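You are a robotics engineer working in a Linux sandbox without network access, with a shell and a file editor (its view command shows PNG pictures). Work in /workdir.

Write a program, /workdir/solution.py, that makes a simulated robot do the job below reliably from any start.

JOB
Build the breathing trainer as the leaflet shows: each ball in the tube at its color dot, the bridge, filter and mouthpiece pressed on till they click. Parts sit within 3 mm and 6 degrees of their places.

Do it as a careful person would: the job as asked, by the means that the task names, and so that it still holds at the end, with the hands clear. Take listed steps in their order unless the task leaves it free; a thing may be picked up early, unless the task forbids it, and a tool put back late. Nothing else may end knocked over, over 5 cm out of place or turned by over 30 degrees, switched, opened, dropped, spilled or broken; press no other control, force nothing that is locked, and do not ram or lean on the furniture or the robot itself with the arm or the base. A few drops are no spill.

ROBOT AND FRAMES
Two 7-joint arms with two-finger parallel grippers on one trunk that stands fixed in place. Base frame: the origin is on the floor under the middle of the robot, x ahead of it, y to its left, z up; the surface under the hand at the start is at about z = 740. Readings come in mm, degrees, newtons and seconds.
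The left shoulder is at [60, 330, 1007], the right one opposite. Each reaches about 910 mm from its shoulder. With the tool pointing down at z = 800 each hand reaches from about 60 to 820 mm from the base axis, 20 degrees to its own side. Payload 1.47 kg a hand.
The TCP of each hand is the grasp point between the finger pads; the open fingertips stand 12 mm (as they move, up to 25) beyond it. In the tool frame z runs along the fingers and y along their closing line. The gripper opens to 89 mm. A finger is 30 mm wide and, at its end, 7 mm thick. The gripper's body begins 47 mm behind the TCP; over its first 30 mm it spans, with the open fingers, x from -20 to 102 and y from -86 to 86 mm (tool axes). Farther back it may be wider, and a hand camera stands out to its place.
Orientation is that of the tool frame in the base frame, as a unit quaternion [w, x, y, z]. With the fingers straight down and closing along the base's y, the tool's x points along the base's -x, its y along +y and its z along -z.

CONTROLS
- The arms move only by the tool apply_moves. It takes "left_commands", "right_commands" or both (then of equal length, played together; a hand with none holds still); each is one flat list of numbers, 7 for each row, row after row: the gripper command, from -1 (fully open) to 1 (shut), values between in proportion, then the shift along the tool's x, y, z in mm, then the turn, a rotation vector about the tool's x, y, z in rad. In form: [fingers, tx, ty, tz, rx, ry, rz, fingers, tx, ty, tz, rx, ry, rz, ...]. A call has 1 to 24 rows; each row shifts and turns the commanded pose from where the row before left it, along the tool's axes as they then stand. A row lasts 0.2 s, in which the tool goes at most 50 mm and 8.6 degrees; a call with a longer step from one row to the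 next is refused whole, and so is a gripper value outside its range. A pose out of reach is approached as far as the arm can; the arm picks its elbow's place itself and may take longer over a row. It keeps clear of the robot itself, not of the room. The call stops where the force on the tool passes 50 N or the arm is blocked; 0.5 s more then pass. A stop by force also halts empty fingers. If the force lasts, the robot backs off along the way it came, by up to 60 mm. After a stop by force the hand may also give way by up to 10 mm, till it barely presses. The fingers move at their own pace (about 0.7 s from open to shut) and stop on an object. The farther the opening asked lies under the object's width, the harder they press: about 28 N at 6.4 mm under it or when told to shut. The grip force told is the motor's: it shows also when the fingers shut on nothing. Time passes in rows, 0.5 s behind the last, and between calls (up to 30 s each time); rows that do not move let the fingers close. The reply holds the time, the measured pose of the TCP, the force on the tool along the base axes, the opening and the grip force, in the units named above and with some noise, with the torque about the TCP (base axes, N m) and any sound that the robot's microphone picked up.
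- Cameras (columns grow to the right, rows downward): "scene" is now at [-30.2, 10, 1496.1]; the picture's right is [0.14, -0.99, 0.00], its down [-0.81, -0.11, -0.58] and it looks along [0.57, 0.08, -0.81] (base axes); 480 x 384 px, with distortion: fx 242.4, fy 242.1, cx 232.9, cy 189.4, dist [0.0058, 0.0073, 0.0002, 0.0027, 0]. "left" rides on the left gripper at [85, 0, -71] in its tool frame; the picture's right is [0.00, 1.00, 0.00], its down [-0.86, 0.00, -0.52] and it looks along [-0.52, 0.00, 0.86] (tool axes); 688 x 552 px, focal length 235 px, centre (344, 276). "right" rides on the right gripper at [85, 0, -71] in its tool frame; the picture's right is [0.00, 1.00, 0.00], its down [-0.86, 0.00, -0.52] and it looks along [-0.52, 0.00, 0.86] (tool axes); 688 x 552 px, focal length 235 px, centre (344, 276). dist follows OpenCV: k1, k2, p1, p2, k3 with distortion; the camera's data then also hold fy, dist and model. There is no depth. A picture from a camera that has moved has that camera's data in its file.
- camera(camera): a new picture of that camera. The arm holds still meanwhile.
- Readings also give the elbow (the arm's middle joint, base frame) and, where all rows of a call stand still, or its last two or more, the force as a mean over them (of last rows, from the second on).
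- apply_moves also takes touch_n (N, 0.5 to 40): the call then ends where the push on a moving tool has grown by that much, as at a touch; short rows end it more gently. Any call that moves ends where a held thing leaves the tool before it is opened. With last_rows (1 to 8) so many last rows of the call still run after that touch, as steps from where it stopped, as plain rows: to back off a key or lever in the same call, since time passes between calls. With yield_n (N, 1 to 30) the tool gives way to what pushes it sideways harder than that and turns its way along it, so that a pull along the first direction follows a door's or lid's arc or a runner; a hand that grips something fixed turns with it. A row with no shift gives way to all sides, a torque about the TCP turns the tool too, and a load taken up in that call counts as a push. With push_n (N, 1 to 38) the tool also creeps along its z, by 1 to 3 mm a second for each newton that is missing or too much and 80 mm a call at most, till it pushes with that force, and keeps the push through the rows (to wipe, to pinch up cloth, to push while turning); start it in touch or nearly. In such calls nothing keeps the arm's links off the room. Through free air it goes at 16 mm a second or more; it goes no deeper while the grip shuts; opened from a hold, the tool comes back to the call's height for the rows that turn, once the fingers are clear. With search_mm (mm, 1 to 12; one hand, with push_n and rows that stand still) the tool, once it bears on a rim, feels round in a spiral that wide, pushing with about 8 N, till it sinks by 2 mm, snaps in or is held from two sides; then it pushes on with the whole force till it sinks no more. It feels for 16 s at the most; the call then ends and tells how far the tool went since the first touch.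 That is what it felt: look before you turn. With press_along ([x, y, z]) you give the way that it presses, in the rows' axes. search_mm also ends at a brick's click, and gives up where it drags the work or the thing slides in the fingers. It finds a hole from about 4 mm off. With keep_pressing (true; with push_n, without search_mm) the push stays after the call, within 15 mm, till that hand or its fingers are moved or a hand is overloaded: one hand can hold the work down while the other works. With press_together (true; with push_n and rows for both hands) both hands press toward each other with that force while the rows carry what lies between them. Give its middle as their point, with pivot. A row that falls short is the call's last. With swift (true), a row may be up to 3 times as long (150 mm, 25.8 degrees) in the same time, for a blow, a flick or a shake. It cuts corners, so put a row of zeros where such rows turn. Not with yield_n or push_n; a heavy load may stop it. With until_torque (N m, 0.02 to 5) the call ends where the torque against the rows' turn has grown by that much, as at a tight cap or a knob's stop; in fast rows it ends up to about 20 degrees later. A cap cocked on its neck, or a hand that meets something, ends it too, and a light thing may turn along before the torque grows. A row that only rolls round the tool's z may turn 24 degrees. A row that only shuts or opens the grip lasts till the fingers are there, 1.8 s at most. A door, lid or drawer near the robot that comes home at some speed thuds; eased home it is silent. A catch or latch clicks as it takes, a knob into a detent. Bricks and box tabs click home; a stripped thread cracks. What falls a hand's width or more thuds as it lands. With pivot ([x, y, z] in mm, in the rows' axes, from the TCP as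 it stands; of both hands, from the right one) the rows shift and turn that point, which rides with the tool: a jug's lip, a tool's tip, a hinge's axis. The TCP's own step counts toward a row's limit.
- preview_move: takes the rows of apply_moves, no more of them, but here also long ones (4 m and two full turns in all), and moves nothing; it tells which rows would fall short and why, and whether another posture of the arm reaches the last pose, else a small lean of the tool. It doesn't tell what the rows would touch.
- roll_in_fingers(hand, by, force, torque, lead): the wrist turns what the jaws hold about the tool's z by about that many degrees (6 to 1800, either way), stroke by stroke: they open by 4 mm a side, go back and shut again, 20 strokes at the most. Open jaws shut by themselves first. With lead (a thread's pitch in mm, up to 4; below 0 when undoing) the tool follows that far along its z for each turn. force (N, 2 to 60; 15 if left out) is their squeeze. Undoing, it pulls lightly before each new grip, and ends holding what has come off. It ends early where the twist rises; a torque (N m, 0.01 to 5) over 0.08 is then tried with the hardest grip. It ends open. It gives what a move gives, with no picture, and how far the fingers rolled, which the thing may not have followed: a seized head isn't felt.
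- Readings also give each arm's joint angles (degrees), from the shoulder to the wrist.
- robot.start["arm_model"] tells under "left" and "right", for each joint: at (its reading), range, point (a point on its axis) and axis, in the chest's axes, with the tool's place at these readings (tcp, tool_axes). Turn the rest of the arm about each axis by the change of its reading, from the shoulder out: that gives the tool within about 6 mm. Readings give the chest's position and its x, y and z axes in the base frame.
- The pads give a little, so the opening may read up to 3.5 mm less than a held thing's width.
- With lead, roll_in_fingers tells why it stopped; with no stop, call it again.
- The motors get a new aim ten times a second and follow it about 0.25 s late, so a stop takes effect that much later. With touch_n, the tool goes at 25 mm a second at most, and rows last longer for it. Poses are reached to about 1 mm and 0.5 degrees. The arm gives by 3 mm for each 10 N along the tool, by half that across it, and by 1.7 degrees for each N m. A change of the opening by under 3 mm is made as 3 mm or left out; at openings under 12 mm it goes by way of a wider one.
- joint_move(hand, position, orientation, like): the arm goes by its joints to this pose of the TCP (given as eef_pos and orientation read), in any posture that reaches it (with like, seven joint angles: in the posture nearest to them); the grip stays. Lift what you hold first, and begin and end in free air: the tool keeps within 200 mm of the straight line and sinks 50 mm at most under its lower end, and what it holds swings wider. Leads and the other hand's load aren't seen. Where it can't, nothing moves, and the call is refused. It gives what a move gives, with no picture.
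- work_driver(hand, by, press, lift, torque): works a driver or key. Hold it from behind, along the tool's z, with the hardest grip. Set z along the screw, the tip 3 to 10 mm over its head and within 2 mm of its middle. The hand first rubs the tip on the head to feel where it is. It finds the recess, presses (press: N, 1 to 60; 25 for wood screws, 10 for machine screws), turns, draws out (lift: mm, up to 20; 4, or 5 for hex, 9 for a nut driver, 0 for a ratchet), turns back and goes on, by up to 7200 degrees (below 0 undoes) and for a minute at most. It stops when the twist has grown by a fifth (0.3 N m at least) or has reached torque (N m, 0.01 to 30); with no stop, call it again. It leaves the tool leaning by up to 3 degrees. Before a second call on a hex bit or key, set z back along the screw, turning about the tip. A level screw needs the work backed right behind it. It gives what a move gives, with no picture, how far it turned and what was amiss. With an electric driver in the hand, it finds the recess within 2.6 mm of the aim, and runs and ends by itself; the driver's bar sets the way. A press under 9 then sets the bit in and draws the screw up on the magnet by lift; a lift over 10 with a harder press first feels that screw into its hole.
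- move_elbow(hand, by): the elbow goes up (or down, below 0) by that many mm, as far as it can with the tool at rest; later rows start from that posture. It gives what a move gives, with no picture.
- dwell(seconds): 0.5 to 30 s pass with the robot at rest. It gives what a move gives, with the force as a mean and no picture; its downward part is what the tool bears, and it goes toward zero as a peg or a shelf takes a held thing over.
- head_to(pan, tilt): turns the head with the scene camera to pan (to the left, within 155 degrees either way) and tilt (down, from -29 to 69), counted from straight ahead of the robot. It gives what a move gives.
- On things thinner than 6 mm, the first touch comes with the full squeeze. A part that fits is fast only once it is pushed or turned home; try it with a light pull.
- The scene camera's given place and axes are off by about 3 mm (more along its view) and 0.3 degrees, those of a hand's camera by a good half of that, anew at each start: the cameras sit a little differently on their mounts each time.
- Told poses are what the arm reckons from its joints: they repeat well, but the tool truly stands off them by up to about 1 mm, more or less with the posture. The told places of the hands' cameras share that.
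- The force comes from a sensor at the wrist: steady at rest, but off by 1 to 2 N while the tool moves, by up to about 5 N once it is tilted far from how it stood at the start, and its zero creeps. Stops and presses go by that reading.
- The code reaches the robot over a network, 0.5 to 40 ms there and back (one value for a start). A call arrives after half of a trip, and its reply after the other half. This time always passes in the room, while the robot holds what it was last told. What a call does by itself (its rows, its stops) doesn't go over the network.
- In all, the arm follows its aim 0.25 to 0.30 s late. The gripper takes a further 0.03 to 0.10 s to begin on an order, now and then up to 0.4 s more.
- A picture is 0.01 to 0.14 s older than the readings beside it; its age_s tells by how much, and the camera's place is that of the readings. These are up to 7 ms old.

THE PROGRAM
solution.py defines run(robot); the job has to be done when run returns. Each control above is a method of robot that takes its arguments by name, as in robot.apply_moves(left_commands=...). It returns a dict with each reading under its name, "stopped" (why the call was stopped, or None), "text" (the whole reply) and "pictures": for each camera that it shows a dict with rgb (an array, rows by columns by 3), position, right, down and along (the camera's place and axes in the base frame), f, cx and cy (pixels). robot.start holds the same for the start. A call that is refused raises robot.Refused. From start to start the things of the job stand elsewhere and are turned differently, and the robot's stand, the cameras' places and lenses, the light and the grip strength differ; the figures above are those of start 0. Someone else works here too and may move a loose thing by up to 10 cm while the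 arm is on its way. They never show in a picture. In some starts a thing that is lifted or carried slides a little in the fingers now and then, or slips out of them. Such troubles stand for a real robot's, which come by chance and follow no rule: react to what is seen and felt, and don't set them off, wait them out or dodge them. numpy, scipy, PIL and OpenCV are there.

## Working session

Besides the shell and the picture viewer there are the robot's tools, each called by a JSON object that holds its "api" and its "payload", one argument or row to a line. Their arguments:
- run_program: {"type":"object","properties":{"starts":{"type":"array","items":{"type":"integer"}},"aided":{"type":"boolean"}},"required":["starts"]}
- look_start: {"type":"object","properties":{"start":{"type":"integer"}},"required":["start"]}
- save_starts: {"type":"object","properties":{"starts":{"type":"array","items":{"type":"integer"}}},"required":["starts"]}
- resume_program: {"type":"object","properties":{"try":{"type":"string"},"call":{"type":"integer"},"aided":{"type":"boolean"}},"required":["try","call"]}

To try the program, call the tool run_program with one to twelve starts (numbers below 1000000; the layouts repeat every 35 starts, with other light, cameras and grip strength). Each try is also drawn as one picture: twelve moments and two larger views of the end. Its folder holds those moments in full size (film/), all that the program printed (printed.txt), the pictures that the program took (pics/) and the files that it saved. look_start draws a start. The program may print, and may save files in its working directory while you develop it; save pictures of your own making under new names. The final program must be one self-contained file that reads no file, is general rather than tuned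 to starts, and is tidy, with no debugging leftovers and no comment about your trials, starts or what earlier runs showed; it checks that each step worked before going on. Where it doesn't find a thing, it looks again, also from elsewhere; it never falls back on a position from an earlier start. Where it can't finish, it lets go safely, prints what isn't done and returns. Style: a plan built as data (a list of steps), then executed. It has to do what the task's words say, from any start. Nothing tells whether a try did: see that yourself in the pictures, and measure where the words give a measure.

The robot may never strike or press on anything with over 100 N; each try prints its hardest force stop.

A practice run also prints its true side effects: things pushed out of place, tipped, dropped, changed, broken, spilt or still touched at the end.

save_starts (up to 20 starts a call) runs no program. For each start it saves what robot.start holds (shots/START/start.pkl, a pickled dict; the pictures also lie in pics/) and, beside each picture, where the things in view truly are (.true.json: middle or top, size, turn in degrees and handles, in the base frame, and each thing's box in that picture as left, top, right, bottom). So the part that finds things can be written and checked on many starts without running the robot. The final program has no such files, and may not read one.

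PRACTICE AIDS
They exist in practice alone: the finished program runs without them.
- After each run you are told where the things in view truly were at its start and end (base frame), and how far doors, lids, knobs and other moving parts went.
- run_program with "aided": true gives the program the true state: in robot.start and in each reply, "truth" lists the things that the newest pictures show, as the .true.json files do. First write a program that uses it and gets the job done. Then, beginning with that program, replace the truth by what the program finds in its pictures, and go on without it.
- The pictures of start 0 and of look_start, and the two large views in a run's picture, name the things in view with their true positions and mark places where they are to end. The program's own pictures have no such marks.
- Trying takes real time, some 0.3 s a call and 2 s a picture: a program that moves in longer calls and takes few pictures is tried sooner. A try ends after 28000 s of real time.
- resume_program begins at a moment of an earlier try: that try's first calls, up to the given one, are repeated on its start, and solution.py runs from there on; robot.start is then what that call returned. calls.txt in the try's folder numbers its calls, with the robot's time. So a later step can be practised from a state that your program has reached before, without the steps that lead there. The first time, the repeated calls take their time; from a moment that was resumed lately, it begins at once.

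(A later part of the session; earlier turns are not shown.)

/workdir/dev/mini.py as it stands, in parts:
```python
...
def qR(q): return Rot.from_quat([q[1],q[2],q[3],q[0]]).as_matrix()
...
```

```bash
cd /workdir
cat > /tmp/t.py <<'E'
import pickle,sys,numpy as np,cv2
from scipy.optimize import least_squares
from scipy.spatial.transform import Rotation as Rot
sys.path.insert(0,'dev')
from mini import qR
np.set_printoptions(suppress=True,precision=2,linewidth=200)
for s in range(3):
  b,log=pickle.load(open(f'runs/005_start{s}/log.pkl','rb'))
  for hh in ('right','left'):
    obs=[];dl=[]
    for vi,(h,r,p) in enumerate(log):
        if h!=hh: continue
        Rc=np.array([p['right'],p['down'],p['along']]); pc=p['position']
        Rt=qR(r[h+'_orientation']); pt=np.array(r[h+'_eef_pos']); dl.append(pc-pt-Rt@[85,0,-71])
        im=p['rgb'].astype(float)
        for k,(fn,dy) in enumerate([(lambda r,g,b:r-np.maximum(g,b),17),(lambda r,g,b:np.minimum(r,g)-b,-17),(lambda r,g,b:g-np.maximum(r,b),-51)]):
            P=np.array([b[0]-10,b[1]+dy,765]); q=Rc@(P-pc)
            if q[2]<30: continue
            uv=q[:2]/q[2]*235+[344,276]
            sc=fn(im[...,0],im[...,1],im[...,2])
            n,l,st,ce=cv2.connectedComponentsWithStats((sc>5).astype(np.uint8))
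            d=np.linalg.norm(ce-uv,axis=1); ex=np.pi*6.2**2*235**2/q[2]**3*(pc[2]-764.5)
            d[(st[:,4]<0.75*ex)|(st[:,4]>1.4*ex)]=1e9; i=d.argmin()
            if d[i]<12: obs.append((vi,0,k,ce[i],Rc,pc))
    def res(x,full=False):
        out=[]
        for vi,h,k,uv,Rc,pc in obs:
            m=x[5:11]
            P=np.array([x[0]-np.sin(x[3])*(1-k)*x[4],x[1]+np.cos(x[3])*(1-k)*x[4],x[2]])
            q=Rot.from_rotvec(m[3:]).apply(Rc@(P-pc)-m[:3])
            out+=list((q[:2]/q[2]*235+[344,276]-uv)*q[2]/235/0.15)
        if full: return np.array(out)*0.15
        return np.r_[out,x[5:8]/1.5,x[8:11]/0.003,(x[2]-765)/0.3]
    x=least_squares(res,np.r_[b[0]-10,b[1]-20,764.5,0,34,np.zeros(6)]).x
    r=res(x,True).reshape(-1,2)
    print(s,hh,'yellow-base',x[:2]-b[:2],'delta',np.mean(dl,0),'z',x[2].round(2),'yaw',np.degrees(x[3]).round(2),'pitch',x[4].round(2),'mount',x[5:8],np.degrees(x[8:11]),' rms mm',r.std().round(2),len(obs))
E
python3 /tmp/t.py
python3 - <<'E'
import pickle,numpy as np
from PIL import Image
ims=[]
for s in range(3):
    b,log=pickle.load(open(f'/workdir/runs/005_start{s}/log.pkl','rb'))
    for hh in ('right','left'):
        im=np.percentile([p['rgb'] for h,r,p in log if h==hh],70,axis=0)
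        im=(255*(im/255)**0.6).astype(np.uint8)
        ims.append(np.hstack([im[305:365,195:265],im[305:365,425:495]]))
W=np.vstack([np.hstack(ims[i:i+2]) for i in (0,2,4)])
Image.fromarray(W).resize((W.shape[1]*5,W.shape[0]*5),Image.NEAREST).save('/tmp/a.png')
E
```

```text
0 right yellow-base [-10.25 -18.16] delta [-0.67 -0.84 -0.18] z 765.0 yaw -0.34 pitch 34.0 mount [2.3  2.74 1.51] [-0.11 -0.03 -0.27]  rms mm 0.19 42
0 left yellow-base [-10.75 -16.65] delta [-1.12  0.53  0.54] z 765.19 yaw -0.0 pitch 33.93 mount [-1.26 -1.57  4.18] [ 0.01 -0.29  0.03]  rms mm 0.15 42
1 right yellow-base [ -8.96 -17.35] delta [ 0.87 -0.14 -0.2 ] z 765.0 yaw 0.13 pitch 34.08 mount [1.08 0.81 0.96] [ 0.4  -0.21  0.04]  rms mm 0.29 42
1 left yellow-base [-10.16 -17.78] delta [ 0.02 -1.07  0.43] z 765.17 yaw -0.49 pitch 33.96 mount [ 1.78 -0.28  3.18] [ 0.06  0.24 -0.23]  rms mm 0.26 42
2 right yellow-base [ -9.49 -17.44] delta [ 0.36 -0.76 -0.18] z 764.9 yaw 0.12 pitch 34.05 mount [ 0.3  -0.16 -2.41] [-0.03 -0.07 -0.01]  rms mm 0.23 42
2 left yellow-base [-10.98 -17.01] delta [-0.94 -0.57  0.37] z 765.06 yaw -0.19 pitch 34.05 mount [ 0.5  -0.09  1.72] [ 0.22  0.01 -0.31]  rms mm 0.16 42
```

View /tmp/a.png

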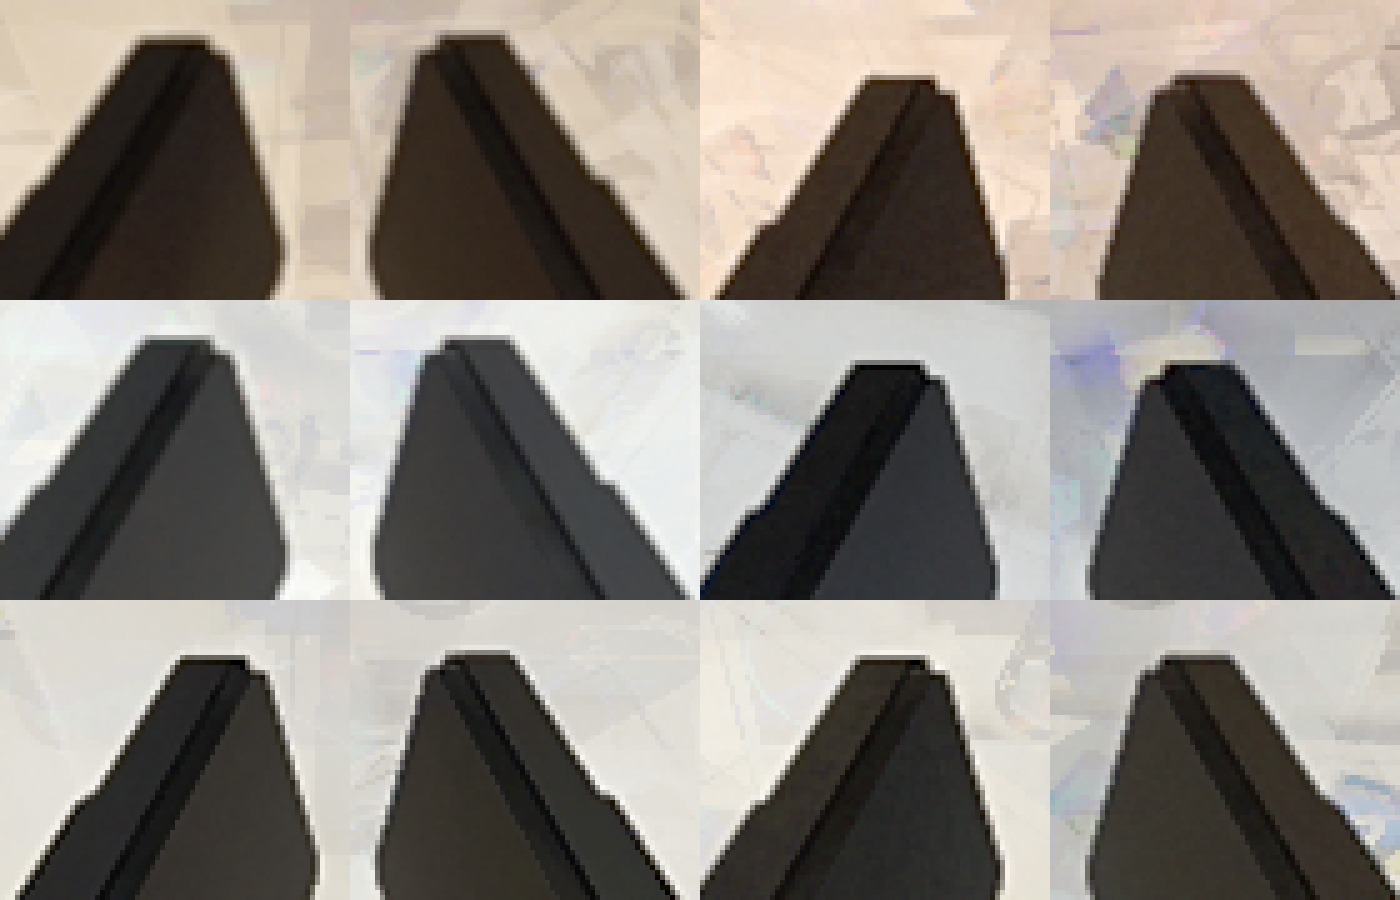

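```bash
cd /workdir; df -h . | tail -1
cat > dev/rec.py <<'E'


# ---- dev only: record calls
import pickle as _pk, traceback as _tb, time as _tm
class _Rec:
    def __init__(s,robot):
        s._r=robot; s.start=robot.start; s.Refused=robot.Refused; s.log=[('start',{},s._strip(robot.start))]
    def _strip(s,r):
        o=dict(r); o['pictures']={k:{a:b for a,b in v.items() if a!='rgb'} for k,v in r.get('pictures',{}).items()}
        return o
    def __getattr__(s,n):
        f=getattr(s._r,n)
        def call(**k):
            try: r=f(**k)
            except s.Refused as e:
                s.log.append((n,k,('refused',str(e)))); raise
            s.log.append((n,k,s._strip(r))); return r
        return call
_LOG=open('dbg.txt','w')
_REC=[None]
def dbg(*a):
    _LOG.write(f'[{len(_REC[0].log)-1 if _REC[0] else 0}] '+' '.join(str(np.round(x,2)) if isinstance(x,(np.ndarray,float,np.floating)) else str(x) for x in a)+'\n'); _LOG.flush()
np.set_printoptions(suppress=True,linewidth=200)
_run=run
def run(robot):
    r=_Rec(robot); _REC[0]=r; t=_tm.time()
    try: _run(r)
    except Exception:
        dbg(_tb.format_exc()); raise
    finally:
        dbg('wall',_tm.time()-t,'cpu',_tm.process_time())
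        _pk.dump(r.log,open('rec.pkl','wb'))
E
cat > dev/p1_head.py <<'E'
"""Build the breathing trainer: tubes, balls, bridge, filter, mouthpiece.

Lengths are in mm, angles in degrees, forces in newtons, places in the base frame.
"""
import math
from collections import namedtuple
from functools import lru_cache

import cv2
import numpy as np
from scipy.spatial.transform import Rotation

UP = np.array([0.0, 0.0, 1.0])


class Setback(Exception):
    """A step went wrong in a way that a fresh look and another try may mend."""


# ------------------------------------------------------------------ geometry

def vec(*values):
    return np.array(values, float)


def unit(v):
    return v / np.linalg.norm(v, axis=-1, keepdims=True)


def wrap(angle, period=360.0):
    return (angle + period / 2) % period - period / 2


def bearing(v):
    return math.degrees(math.atan2(v[1], v[0]))


def turn(yaw, pitch=0.0):
    """The rotation that pitches about y and then yaws about z."""
    return Rotation.from_euler('yz', [pitch, yaw], degrees=True).as_matrix()


class Frame(namedtuple('Frame', 'origin axes')):
    """Where a thing is. A part's origin is the middle of its foot, its z leads to its top."""

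    def to_world(self, points):
        return np.asarray(points, float) @ self.axes.T + self.origin

    def to_local(self, points):
        return (np.asarray(points, float) - self.origin) @ self.axes

    def times(self, other):
        return Frame(self.to_world(other.origin), self.axes @ other.axes)

    def inverse(self):
        return Frame(-self.origin @ self.axes, self.axes.T)

    @property
    def yaw(self):
        return bearing(self.axes[:, 1]) - 90

    @property
    def lean(self):
        return math.degrees(math.acos(np.clip(self.axes[2, 2], -1, 1)))


class Pose(namedtuple('Pose', 'point yaw tilt')):
    """A tool pose with a level closing line. The camera looks toward yaw, and a
    positive tilt swings the fingers that way, too, which lowers the camera."""

    @property
    def frame(self):
        return Frame(self.point, turn(self.yaw, 180 - self.tilt))

    def shifted(self, by):
        return self._replace(point=self.point + by)

    def at_height(self, z):
        return self._replace(point=vec(*self.point[:2], z))

    def toward(self, other, share):
        return Pose(*(a + (b - a) * share for a, b in zip(self, other)))
E
cat > dev/t_collect.py <<'E'

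class Arm:
    def __init__(s, robot, name):
        s.robot=robot; s.name=name; s.side=1 if name=='left' else -1; s.reply=robot.start; s.grip=-1
        s.aim=Pose(np.array(s.reply[name+'_eef_pos']),0,0)
    def rows(s,path,step=45,swing=8):
        out=[]; a=s.aim
        for b in path:
            n=max(1,math.ceil(np.linalg.norm(b.point-a.point)/step),math.ceil(math.hypot(b.yaw-a.yaw,b.tilt-a.tilt)/swing))
            fr=[a.toward(b,i/n).frame for i in range(n+1)]
            for f,g in zip(fr,fr[1:]):
                d=f.inverse().times(g); out.append([s.grip,*d.origin,*Rotation.from_matrix(d.axes).as_rotvec()])
            a=b
        return out
    def move(s,*path):
        rows=s.rows(path)
        for i in range(0,len(rows),24):
            s.reply=s.robot.apply_moves(**{s.name+'_commands':np.ravel(rows[i:i+24]).tolist()})
            if s.reply['stopped']: dbg('stopped',s.reply['stopped'])
        s.aim=path[-1]
        dbg('move',s.name,s.aim.point,s.aim.yaw,s.aim.tilt,'err',np.array(s.reply[s.name+'_eef_pos'])-s.aim.point,s.reply[s.name+'_joint angles'])
    def preview(s,*path):
        r=s.robot.preview_move(**{s.name+'_commands':np.ravel(s.rows(path,1000,45)).tolist()}); return r['text']
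    def home(s):
        h=Pose(vec(350,s.side*360,1050),s.side*60,0)
        q=Rotation.from_matrix(h.frame.axes).as_quat(scalar_first=True)
        s.reply=s.robot.joint_move(hand=s.name,position=h.point.tolist(),orientation=q.tolist(),like=[-6,-38,0,135,0,83,-126])
        s.aim=h
        dbg('home',s.name,s.reply['time'],np.array(s.reply[s.name+'_eef_pos'])-h.point,s.reply[s.name+'_joint angles'],s.reply['stopped'])
    def look(s):
        s.reply=s.robot.dwell(seconds=0.5); s.robot.camera(camera=s.name)
def run(robot):
    T={t['name']:t for t in robot.start['truth']}
    b=np.array(T['trainer kit board']['centre'])+[18,0,0]; b[2]=0
    arms=[Arm(robot,'left'),Arm(robot,'right')]
    for a in arms: a.home()
    robot.camera(camera='scene')
    for a in arms:
        s=a.side
        for dx,dy in [(-50,230),(50,230),(50,80),(-50,80)]:
            a.move(Pose(b+[dx,s*dy,1000],s*30,0)); a.look()
        if s>0:
            for z in (1000,970,940):
                dbg(z,a.preview(Pose(b+[20,-51,z],90,0)))
        a.move(a.aim.at_height(1030))
        a.home()
E
cat dev/p1_head.py dev/t_collect.py dev/rec.py > solution.py
```

```text
/dev/vda        252G  1.7G   80G   3% /
```

{"api": "run_program", "payload": {
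  "starts": [36,38,40,44,46,59,62,64,66,68],
  "aided": true
}}

```text
start 36: the program ran to its end; ended at 38 s after 34 calls; force stops 0; side effects: none; picture: runs/008_start36/film.png
truly, at the start (base frame, mm): air tube middle [454.0, 241.0, 801.0], turned -141.0 degrees; float ball middle [215.0, -108.0, 751.0], turned 139.0 degrees; air tube middle [402.0, 323.0, 801.0], turned -161.0 degrees; float ball middle [340.0, 332.0, 760.0], turned 158.0 degrees; air tube middle [379.0, 244.0, 801.0], turned -8.0 degrees; float ball middle [240.0, -6.0, 751.0], turned -37.0 degrees; top bridge middle [310.0, 120.0, 759.0], turned 81.0 degrees; air filter middle [405.0, -20.0, 768.0], turned -90.0 degrees; hose mouthpiece middle [500.0, -52.0, 762.0], turned 55.0 degrees; trainer base middle [408.0, 120.0, 809.0], turned -90.0 degrees; trainer kit board middle [390.0, 120.0, 750.0], turned -90.0 degrees; day cup middle [460.0, -274.0, 755.0], turned -90.0 degrees; breathing trainer leaflet middle [706.0, 42.0, 873.0], turned -105.0 degrees; day cup middle [530.0, -253.0, 755.0], turned -90.0 degrees; timer battery middle [610.0, -267.0, 769.0], turned -90.0 degrees; day cup middle [460.0, -347.0, 755.0], turned -90.0 degrees
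truly, at the end (base frame, mm): air tube middle [454.0, 241.0, 801.0], turned -141.0 degrees; float ball middle [215.0, -108.0, 751.0], turned 139.0 degrees; air tube middle [402.0, 323.0, 801.0], turned -161.0 degrees; float ball middle [340.0, 332.0, 760.0], turned 158.0 degrees; air tube middle [379.0, 244.0, 801.0], turned -8.0 degrees; float ball middle [240.0, -6.0, 751.0], turned -37.0 degrees; top bridge middle [310.0, 120.0, 759.0], turned 81.0 degrees; air filter middle [405.0, -20.0, 768.0], turned -90.0 degrees; hose mouthpiece middle [500.0, -52.0, 762.0], turned 55.0 degrees; day cup middle [460.0, -347.0, 755.0], turned -90.0 degrees; day cup middle [460.0, -420.0, 755.0], turned -90.0 degrees; day cup middle [460.0, -274.0, 755.0], turned -90.0 degrees; day cup middle [530.0, -325.0, 755.0], turned -90.0 degrees; day cup middle [530.0, -397.0, 755.0], turned -90.0 degrees; day cup middle [530.0, -253.0, 755.0], turned -90.0 degrees; trainer base middle [408.0, 120.0, 809.0], turned -90.0 degrees

start 38: the program ran to its end; ended at 31 s after 34 calls; force stops 0; side effects: none; picture: runs/008_start38/film.png
truly, at the start (base frame, mm): air tube middle [529.0, 156.0, 801.0], turned -138.0 degrees; float ball middle [336.0, -169.0, 760.0], turned -144.0 degrees; air tube middle [470.0, 240.0, 801.0], turned -90.0 degrees; float ball middle [365.0, 255.0, 760.0], turned -81.0 degrees; air tube middle [425.0, 170.0, 801.0], turned -90.0 degrees; float ball middle [310.0, -16.0, 760.0], turned -87.0 degrees; top bridge middle [355.0, 40.0, 759.0], turned -90.0 degrees; air filter middle [455.0, -120.0, 768.0], turned -90.0 degrees; hose mouthpiece middle [510.0, -190.0, 791.0], turned -90.0 degrees; trainer base middle [458.0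, 20.0, 809.0], turned -90.0 degrees; trainer kit board middle [440.0, 20.0, 750.0], turned -90.0 degrees; day cup middle [510.0, -374.0, 755.0], turned -90.0 degrees; day cup middle [580.0, -353.0, 755.0], turned -90.0 degrees
truly, at the end (base frame, mm): air tube middle [529.0, 156.0, 801.0], turned -138.0 degrees; float ball middle [336.0, -169.0, 760.0], turned -144.0 degrees; air tube middle [470.0, 240.0, 801.0], turned -90.0 degrees; float ball middle [365.0, 255.0, 760.0], turned -81.0 degrees; air tube middle [425.0, 170.0, 801.0], turned -90.0 degrees; float ball middle [310.0, -16.0, 760.0], turned -87.0 degrees; top bridge middle [355.0, 40.0, 759.0], turned -90.0 degrees; air filter middle [455.0, -120.0, 768.0], turned -90.0 degrees; hose mouthpiece middle [510.0, -190.0, 791.0], turned -90.0 degrees; day cup middle [510.0, -374.0, 755.0], turned -90.0 degrees; day cup middle [510.0, -447.0, 755.0], turned -90.0 degrees; day cup middle [510.0, -520.0, 755.0], turned -90.0 degrees; day cup middle [580.0, -353.0, 755.0], turned -90.0 degrees; day cup middle [580.0, -425.0, 755.0], turned -90.0 degrees; day cup middle [580.0, -497.0, 755.0], turned -90.0 degrees; timer battery middle [660.0, -367.0, 769.0], turned -90.0 degrees

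start 40: the program ran to its end; ended at 32 s after 34 calls; force stops 0; side effects: none; picture: runs/008_start40/film.png
truly, at the start (base frame, mm): air tube middle [480.0, 218.0, 801.0], turned 146.0 degrees; float ball middle [342.0, -111.0, 760.0], turned 162.0 degrees; air tube middle [420.0, 290.0, 801.0], turned -90.0 degrees; float ball middle [328.0, 241.0, 760.0], turned 21.0 degrees; air tube middle [375.0, 220.0, 801.0], turned -90.0 degrees; float ball middle [335.0, -53.0, 760.0], turned -99.0 degrees; top bridge middle [275.0, 64.0, 759.0], turned 123.0 degrees; air filter middle [401.0, -61.0, 768.0], turned -100.0 degrees; hose mouthpiece middle [533.0, -193.0, 759.0], turned -106.0 degrees; trainer base middle [408.0, 70.0, 809.0], turned -90.0 degrees; trainer kit board middle [390.0, 70.0, 750.0], turned -90.0 degrees; breathing trainer leaflet middle [769.0, 67.0, 873.0], turned -82.0 degrees; day cup middle [530.0, -303.0, 755.0], turned -90.0 degrees
truly, at the end (base frame, mm): air tube middle [480.0, 218.0, 801.0], turned 146.0 degrees; float ball middle [342.0, -111.0, 760.0], turned 162.0 degrees; air tube middle [420.0, 290.0, 801.0], turned -90.0 degrees; float ball middle [328.0, 241.0, 760.0], turned 21.0 degrees; air tube middle [375.0, 220.0, 801.0], turned -90.0 degrees; float ball middle [335.0, -53.0, 760.0], turned -99.0 degrees; top bridge middle [275.0, 64.0, 759.0], turned 123.0 degrees; air filter middle [401.0, -61.0, 768.0], turned -100.0 degrees; hose mouthpiece middle [533.0, -193.0, 759.0], turned -106.0 degrees; day cup middle [460.0, -324.0, 755.0], turned -90.0 degrees; day cup middle [460.0, -397.0, 755.0], turned -90.0 degrees; day cup middle [460.0, -470.0, 755.0], turned -90.0 degrees;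 day cup middle [530.0, -375.0, 755.0], turned -90.0 degrees; day cup middle [530.0, -303.0, 755.0], turned -90.0 degrees; day cup middle [530.0, -447.0, 755.0], turned -90.0 degrees; timer battery middle [610.0, -363.0, 769.0], turned -90.0 degrees

start 44: the program ran to its end; ended at 30 s after 34 calls; force stops 0; side effects: none; picture: runs/008_start44/film.png
truly, at the start (base frame, mm): air tube middle [543.0, 196.0, 801.0], turned 63.0 degrees; float ball middle [314.0, -117.0, 760.0], turned 20.0 degrees; air tube middle [441.0, 329.0, 801.0], turned 154.0 degrees; float ball middle [374.0, 295.0, 760.0], turned -102.0 degrees; air tube middle [407.0, 226.0, 801.0], turned -180.0 degrees; float ball middle [331.0, -37.0, 760.0], turned 17.0 degrees; top bridge middle [329.0, 61.0, 759.0], turned 141.0 degrees; air filter middle [440.0, -61.0, 768.0], turned 93.0 degrees; hose mouthpiece middle [522.0, -186.0, 753.0], turned -173.0 degrees; day cup middle [510.0, -274.0, 755.0], turned -90.0 degrees; day cup middle [580.0, -253.0, 755.0], turned -90.0 degrees; trainer base middle [458.0, 120.0, 809.0], turned -90.0 degrees; trainer kit board middle [440.0, 120.0, 750.0], turned -90.0 degrees; timer battery middle [660.0, -267.0, 769.0], turned -90.0 degrees; day cup middle [510.0, -347.0, 755.0], turned -90.0 degrees; day cup middle [580.0, -325.0, 755.0], turned -90.0 degrees
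truly, at the end (base frame, mm): air tube middle [543.0, 196.0, 801.0], turned 63.0 degrees; float ball middle [314.0, -117.0, 760.0], turned 20.0 degrees; air tube middle [441.0, 329.0, 801.0], turned 154.0 degrees; float ball middle [374.0, 295.0, 760.0], turned -102.0 degrees; air tube middle [407.0, 226.0, 801.0], turned -180.0 degrees; float ball middle [331.0, -37.0, 760.0], turned 17.0 degrees; top bridge middle [329.0, 61.0, 759.0], turned 141.0 degrees; air filter middle [440.0, -61.0, 768.0], turned 93.0 degrees; hose mouthpiece middle [522.0, -186.0, 753.0], turned -173.0 degrees; day cup middle [510.0, -347.0, 755.0], turned -90.0 degrees; day cup middle [510.0, -420.0, 755.0], turned -90.0 degrees; day cup middle [510.0, -274.0, 755.0], turned -90.0 degrees; day cup middle [580.0, -325.0, 755.0], turned -90.0 degrees; day cup middle [580.0, -397.0, 755.0], turned -90.0 degrees; trainer base middle [458.0, 120.0, 809.0], turned -90.0 degrees; day cup middle [580.0, -253.0, 755.0], turned -90.0 degrees

start 46: the program ran to its end; ended at 33 s after 34 calls; force stops 0; side effects: none; picture: runs/008_start46/film.png
truly, at the start (base frame, mm): air tube middle [550.0, 170.0, 801.0], turned -90.0 degrees; float ball middle [497.0, -254.0, 751.0], turned -107.0 degrees; air tube middle [507.0, 219.0, 801.0], turned 163.0 degrees; float ball middle [341.0, 214.0, 751.0], turned 140.0 degrees; air tube middle [459.0, 151.0, 801.0], turned -12.0 degrees; float ball middle [443.0, -98.0, 760.0], turned -40.0 degrees; top bridge middle [405.0, 40.0, 759.0], turned -90.0 degrees; air filter middle [491.0, -158.0, 768.0], turned 151.0 degrees; hose mouthpiece middle [671.0, -193.0, 753.0], turned -14.0 degrees; trainer base middle [508.0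, 20.0, 809.0], turned -90.0 degrees; trainer kit board middle [490.0, 20.0, 750.0], turned -90.0 degrees
truly, at the end (base frame, mm): air tube middle [550.0, 170.0, 801.0], turned -90.0 degrees; float ball middle [497.0, -254.0, 751.0], turned -107.0 degrees; air tube middle [507.0, 219.0, 801.0], turned 163.0 degrees; float ball middle [341.0, 214.0, 751.0], turned 140.0 degrees; air tube middle [459.0, 151.0, 801.0], turned -12.0 degrees; float ball middle [443.0, -98.0, 760.0], turned -40.0 degrees; top bridge middle [405.0, 40.0, 759.0], turned -90.0 degrees; air filter middle [491.0, -158.0, 768.0], turned 151.0 degrees; hose mouthpiece middle [671.0, -193.0, 753.0], turned -14.0 degrees; day cup middle [560.0, -374.0, 755.0], turned -90.0 degrees; day cup middle [560.0, -447.0, 755.0], turned -90.0 degrees; day cup middle [560.0, -520.0, 755.0], turned -90.0 degrees; day cup middle [630.0, -353.0, 755.0], turned -90.0 degrees; day cup middle [630.0, -425.0, 755.0], turned -90.0 degrees; day cup middle [630.0, -497.0, 755.0], turned -90.0 degrees

start 59: the program ran to its end; ended at 29 s after 34 calls; force stops 0; side effects: none; picture: runs/008_start59/film.png
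truly, at the start (base frame, mm): air tube middle [634.0, 59.0, 754.0], turned -92.0 degrees; float ball middle [377.0, -289.0, 760.0], turned -123.0 degrees; air tube middle [470.0, 190.0, 801.0], turned -90.0 degrees; float ball middle [322.0, 169.0, 760.0], turned -148.0 degrees; air tube middle [394.0, 137.0, 801.0], turned 114.0 degrees; float ball middle [368.0, -145.0, 760.0], turned 32.0 degrees; top bridge middle [355.0, -10.0, 759.0], turned -90.0 degrees; air filter middle [455.0, -170.0, 768.0], turned -90.0 degrees; hose mouthpiece middle [608.0, -197.0, 758.0], turned 37.0 degrees; trainer base middle [458.0, -30.0, 809.0], turned -90.0 degrees; trainer kit board middle [440.0, -30.0, 750.0], turned -90.0 degrees; day cup middle [510.0, -424.0, 755.0], turned -90.0 degrees; day cup middle [580.0, -403.0, 755.0], turned -90.0 degrees
truly, at the end (base frame, mm): air tube middle [634.0, 59.0, 754.0], turned -92.0 degrees; float ball middle [377.0, -289.0, 760.0], turned -123.0 degrees; air tube middle [470.0, 190.0, 801.0], turned -90.0 degrees; float ball middle [322.0, 169.0, 760.0], turned -148.0 degrees; air tube middle [394.0, 137.0, 801.0], turned 114.0 degrees; float ball middle [368.0, -145.0, 760.0], turned 32.0 degrees; top bridge middle [355.0, -10.0, 759.0], turned -90.0 degrees; air filter middle [455.0, -170.0, 768.0], turned -90.0 degrees; hose mouthpiece middle [608.0, -197.0, 758.0], turned 37.0 degrees; day cup middle [510.0, -424.0, 755.0], turned -90.0 degrees; day cup middle [510.0, -497.0, 755.0], turned -90.0 degrees; day cup middle [580.0, -403.0, 755.0], turned -90.0 degrees; day cup middle [580.0, -475.0, 755.0], turned -90.0 degrees; day cup middle [510.0, -570.0, 755.0], turned -90.0 degrees; day cup middle [580.0, -547.0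, 755.0], turned -90.0 degrees; timer battery middle [660.0, -417.0, 769.0], turned -90.0 degrees

start 62: the program ran to its end; ended at 28 s after 34 calls; force stops 0; side effects: none; picture: runs/008_start62/film.png
truly, at the start (base frame, mm): air tube middle [629.0, 69.0, 754.0], turned 90.0 degrees; float ball middle [329.0, -203.0, 760.0], turned 145.0 degrees; air tube middle [449.0, 176.0, 801.0], turned -30.0 degrees; float ball middle [406.0, 189.0, 760.0], turned 98.0 degrees; air tube middle [425.0, 120.0, 801.0], turned -90.0 degrees; float ball middle [292.0, -70.0, 751.0], turned -165.0 degrees; top bridge middle [355.0, -10.0, 759.0], turned -90.0 degrees; air filter middle [455.0, -170.0, 768.0], turned -90.0 degrees; hose mouthpiece middle [505.0, -196.0, 762.0], turned 115.0 degrees; trainer base middle [458.0, -30.0, 809.0], turned -90.0 degrees; trainer kit board middle [440.0, -30.0, 750.0], turned -90.0 degrees; day cup middle [510.0, -424.0, 755.0], turned -90.0 degrees; day cup middle [580.0, -403.0, 755.0], turned -90.0 degrees; timer battery middle [660.0, -417.0, 769.0], turned -90.0 degrees; day cup middle [510.0, -497.0, 755.0], turned -90.0 degrees; breathing trainer leaflet middle [788.0, -123.0, 873.0], turned -110.0 degrees
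truly, at the end (base frame, mm): air tube middle [629.0, 69.0, 754.0], turned 90.0 degrees; float ball middle [329.0, -203.0, 760.0], turned 145.0 degrees; air tube middle [449.0, 176.0, 801.0], turned -30.0 degrees; float ball middle [406.0, 189.0, 760.0], turned 98.0 degrees; air tube middle [425.0, 120.0, 801.0], turned -90.0 degrees; float ball middle [292.0, -70.0, 751.0], turned -165.0 degrees; top bridge middle [355.0, -10.0, 759.0], turned -90.0 degrees; air filter middle [455.0, -170.0, 768.0], turned -90.0 degrees; hose mouthpiece middle [505.0, -196.0, 762.0], turned 115.0 degrees; day cup middle [510.0, -424.0, 755.0], turned -90.0 degrees; day cup middle [510.0, -497.0, 755.0], turned -90.0 degrees; day cup middle [580.0, -403.0, 755.0], turned -90.0 degrees; day cup middle [580.0, -475.0, 755.0], turned -90.0 degrees; day cup middle [510.0, -570.0, 755.0], turned -90.0 degrees; day cup middle [580.0, -547.0, 755.0], turned -90.0 degrees; timer battery middle [660.0, -417.0, 769.0], turned -90.0 degrees

start 64: the program ran to its end; ended at 32 s after 34 calls; force stops 0; side effects: none; picture: runs/008_start64/film.png
truly, at the start (base frame, mm): air tube middle [670.0, 129.0, 801.0], turned 104.0 degrees; float ball middle [513.0, -221.0, 760.0], turned 82.0 degrees; air tube middle [620.0, 240.0, 801.0], turned -90.0 degrees; float ball middle [528.0, 258.0, 760.0], turned 143.0 degrees; air tube middle [575.0, 170.0, 801.0], turned -90.0 degrees; float ball middle [490.0, -148.0, 760.0], turned 56.0 degrees; top bridge middle [505.0, 40.0, 759.0], turned -90.0 degrees; air filter middle [605.0, -120.0, 768.0], turned -90.0 degrees; hose mouthpiece middle [689.0, -265.0, 753.0], turned -83.0 degrees; trainer base middle [608.0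, 20.0, 809.0], turned -90.0 degrees; trainer kit board middle [590.0, 20.0, 750.0], turned -90.0 degrees; day cup middle [660.0, -374.0, 755.0], turned -90.0 degrees
truly, at the end (base frame, mm): air tube middle [670.0, 129.0, 801.0], turned 104.0 degrees; float ball middle [513.0, -221.0, 760.0], turned 82.0 degrees; air tube middle [620.0, 240.0, 801.0], turned -90.0 degrees; float ball middle [528.0, 258.0, 760.0], turned 143.0 degrees; air tube middle [575.0, 170.0, 801.0], turned -90.0 degrees; float ball middle [490.0, -148.0, 760.0], turned 56.0 degrees; top bridge middle [505.0, 40.0, 759.0], turned -90.0 degrees; air filter middle [605.0, -120.0, 768.0], turned -90.0 degrees; hose mouthpiece middle [689.0, -265.0, 753.0], turned -83.0 degrees; day cup middle [660.0, -374.0, 755.0], turned -90.0 degrees; day cup middle [660.0, -447.0, 755.0], turned -90.0 degrees

start 66: the program ran to its end; ended at 27 s after 34 calls; force stops 0; side effects: none; picture: runs/008_start66/film.png
truly, at the start (base frame, mm): air tube middle [593.0, 168.0, 754.0], turned -90.0 degrees; float ball middle [286.0, -223.0, 760.0], turned 2.0 degrees; air tube middle [420.0, 240.0, 801.0], turned -90.0 degrees; float ball middle [293.0, 206.0, 760.0], turned 32.0 degrees; air tube middle [375.0, 170.0, 801.0], turned -90.0 degrees; float ball middle [266.0, -85.0, 760.0], turned -148.0 degrees; top bridge middle [310.0, 16.0, 759.0], turned -87.0 degrees; air filter middle [402.0, -164.0, 768.0], turned -177.0 degrees; hose mouthpiece middle [497.0, -233.0, 762.0], turned 15.0 degrees; trainer base middle [408.0, 20.0, 809.0], turned -90.0 degrees; breathing trainer leaflet middle [733.0, -80.0, 873.0], turned -101.0 degrees; trainer kit board middle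 [390.0, 20.0, 750.0], turned -90.0 degrees; day cup middle [530.0, -353.0, 755.0], turned -90.0 degrees; timer battery middle [610.0, -367.0, 769.0], turned -90.0 degrees; day cup middle [460.0, -374.0, 755.0], turned -90.0 degrees; battery block middle [610.0, -390.0, 749.0], turned -90.0 degrees
truly, at the end (base frame, mm): air tube middle [593.0, 168.0, 754.0], turned -90.0 degrees; float ball middle [286.0, -223.0, 760.0], turned 2.0 degrees; air tube middle [420.0, 240.0, 801.0], turned -90.0 degrees; float ball middle [293.0, 206.0, 760.0], turned 32.0 degrees; air tube middle [375.0, 170.0, 801.0], turned -90.0 degrees; float ball middle [266.0, -85.0, 760.0], turned -148.0 degrees; top bridge middle [310.0, 16.0, 759.0], turned -87.0 degrees; air filter middle [402.0, -164.0, 768.0], turned -177.0 degrees; hose mouthpiece middle [497.0, -233.0, 762.0], turned 15.0 degrees; day cup middle [460.0, -374.0, 755.0], turned -90.0 degrees; day cup middle [460.0, -447.0, 755.0], turned -90.0 degrees; day cup middle [530.0, -353.0, 755.0], turned -90.0 degrees; day cup middle [530.0, -425.0, 755.0], turned -90.0 degrees; day cup middle [460.0, -520.0, 755.0], turned -90.0 degrees; day cup middle [530.0, -497.0, 755.0], turned -90.0 degrees; timer battery middle [610.0, -367.0, 769.0], turned -90.0 degrees

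start 68: the program ran to its end; ended at 31 s after 34 calls; force stops 0; side effects: none; picture: runs/008_start68/film.png
truly, at the start (base frame, mm): air tube middle [504.0, 10.0, 801.0], turned -102.0 degrees; float ball middle [307.0, -308.0, 760.0], turned 96.0 degrees; air tube middle [377.0, 113.0, 801.0], turned 58.0 degrees; float ball middle [281.0, 94.0, 760.0], turned -61.0 degrees; air tube middle [352.0, 32.0, 801.0], turned -158.0 degrees; float ball middle [271.0, -221.0, 760.0], turned -160.0 degrees; top bridge middle [305.0, -60.0, 759.0], turned -90.0 degrees; air filter middle [377.0, -205.0, 768.0], turned 71.0 degrees; hose mouthpiece middle [437.0, -360.0, 757.0], turned -152.0 degrees; trainer base middle [408.0, -80.0, 809.0], turned -90.0 degrees; day cup middle [530.0, -453.0, 755.0], turned -90.0 degrees; day cup middle [460.0, -474.0, 755.0], turned -90.0 degrees; trainer kit board middle [390.0, -80.0, 750.0], turned -90.0 degrees; timer battery middle [610.0, -467.0, 769.0], turned -90.0 degrees; day cup middle [530.0, -525.0, 755.0], turned -90.0 degrees; timer battery middle [610.0, -513.0, 769.0], turned -90.0 degrees
truly, at the end (base frame, mm): air tube middle [504.0, 10.0, 801.0], turned -102.0 degrees; float ball middle [307.0, -308.0, 760.0], turned 96.0 degrees; air tube middle [377.0, 113.0, 801.0], turned 58.0 degrees; float ball middle [281.0, 94.0, 760.0], turned -61.0 degrees; air tube middle [352.0, 32.0, 801.0], turned -158.0 degrees; float ball middle [271.0, -221.0, 760.0], turned -160.0 degrees; top bridge middle [305.0, -60.0, 759.0], turned -90.0 degrees; air filter middle [377.0, -205.0, 768.0], turned 71.0 degrees; hose mouthpiece middle [437.0, -360.0, 757.0], turned -152.0 degrees; day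 cup middle [460.0, -474.0, 755.0], turned -90.0 degrees; day cup middle [530.0, -453.0, 755.0], turned -90.0 degrees; day cup middle [460.0, -547.0, 755.0], turned -90.0 degrees; day cup middle [530.0, -525.0, 755.0], turned -90.0 degrees; timer battery middle [610.0, -467.0, 769.0], turned -90.0 degrees; trainer base middle [408.0, -80.0, 809.0], turned -90.0 degrees; day cup middle [460.0, -620.0, 755.0], turned -90.0 degrees
```

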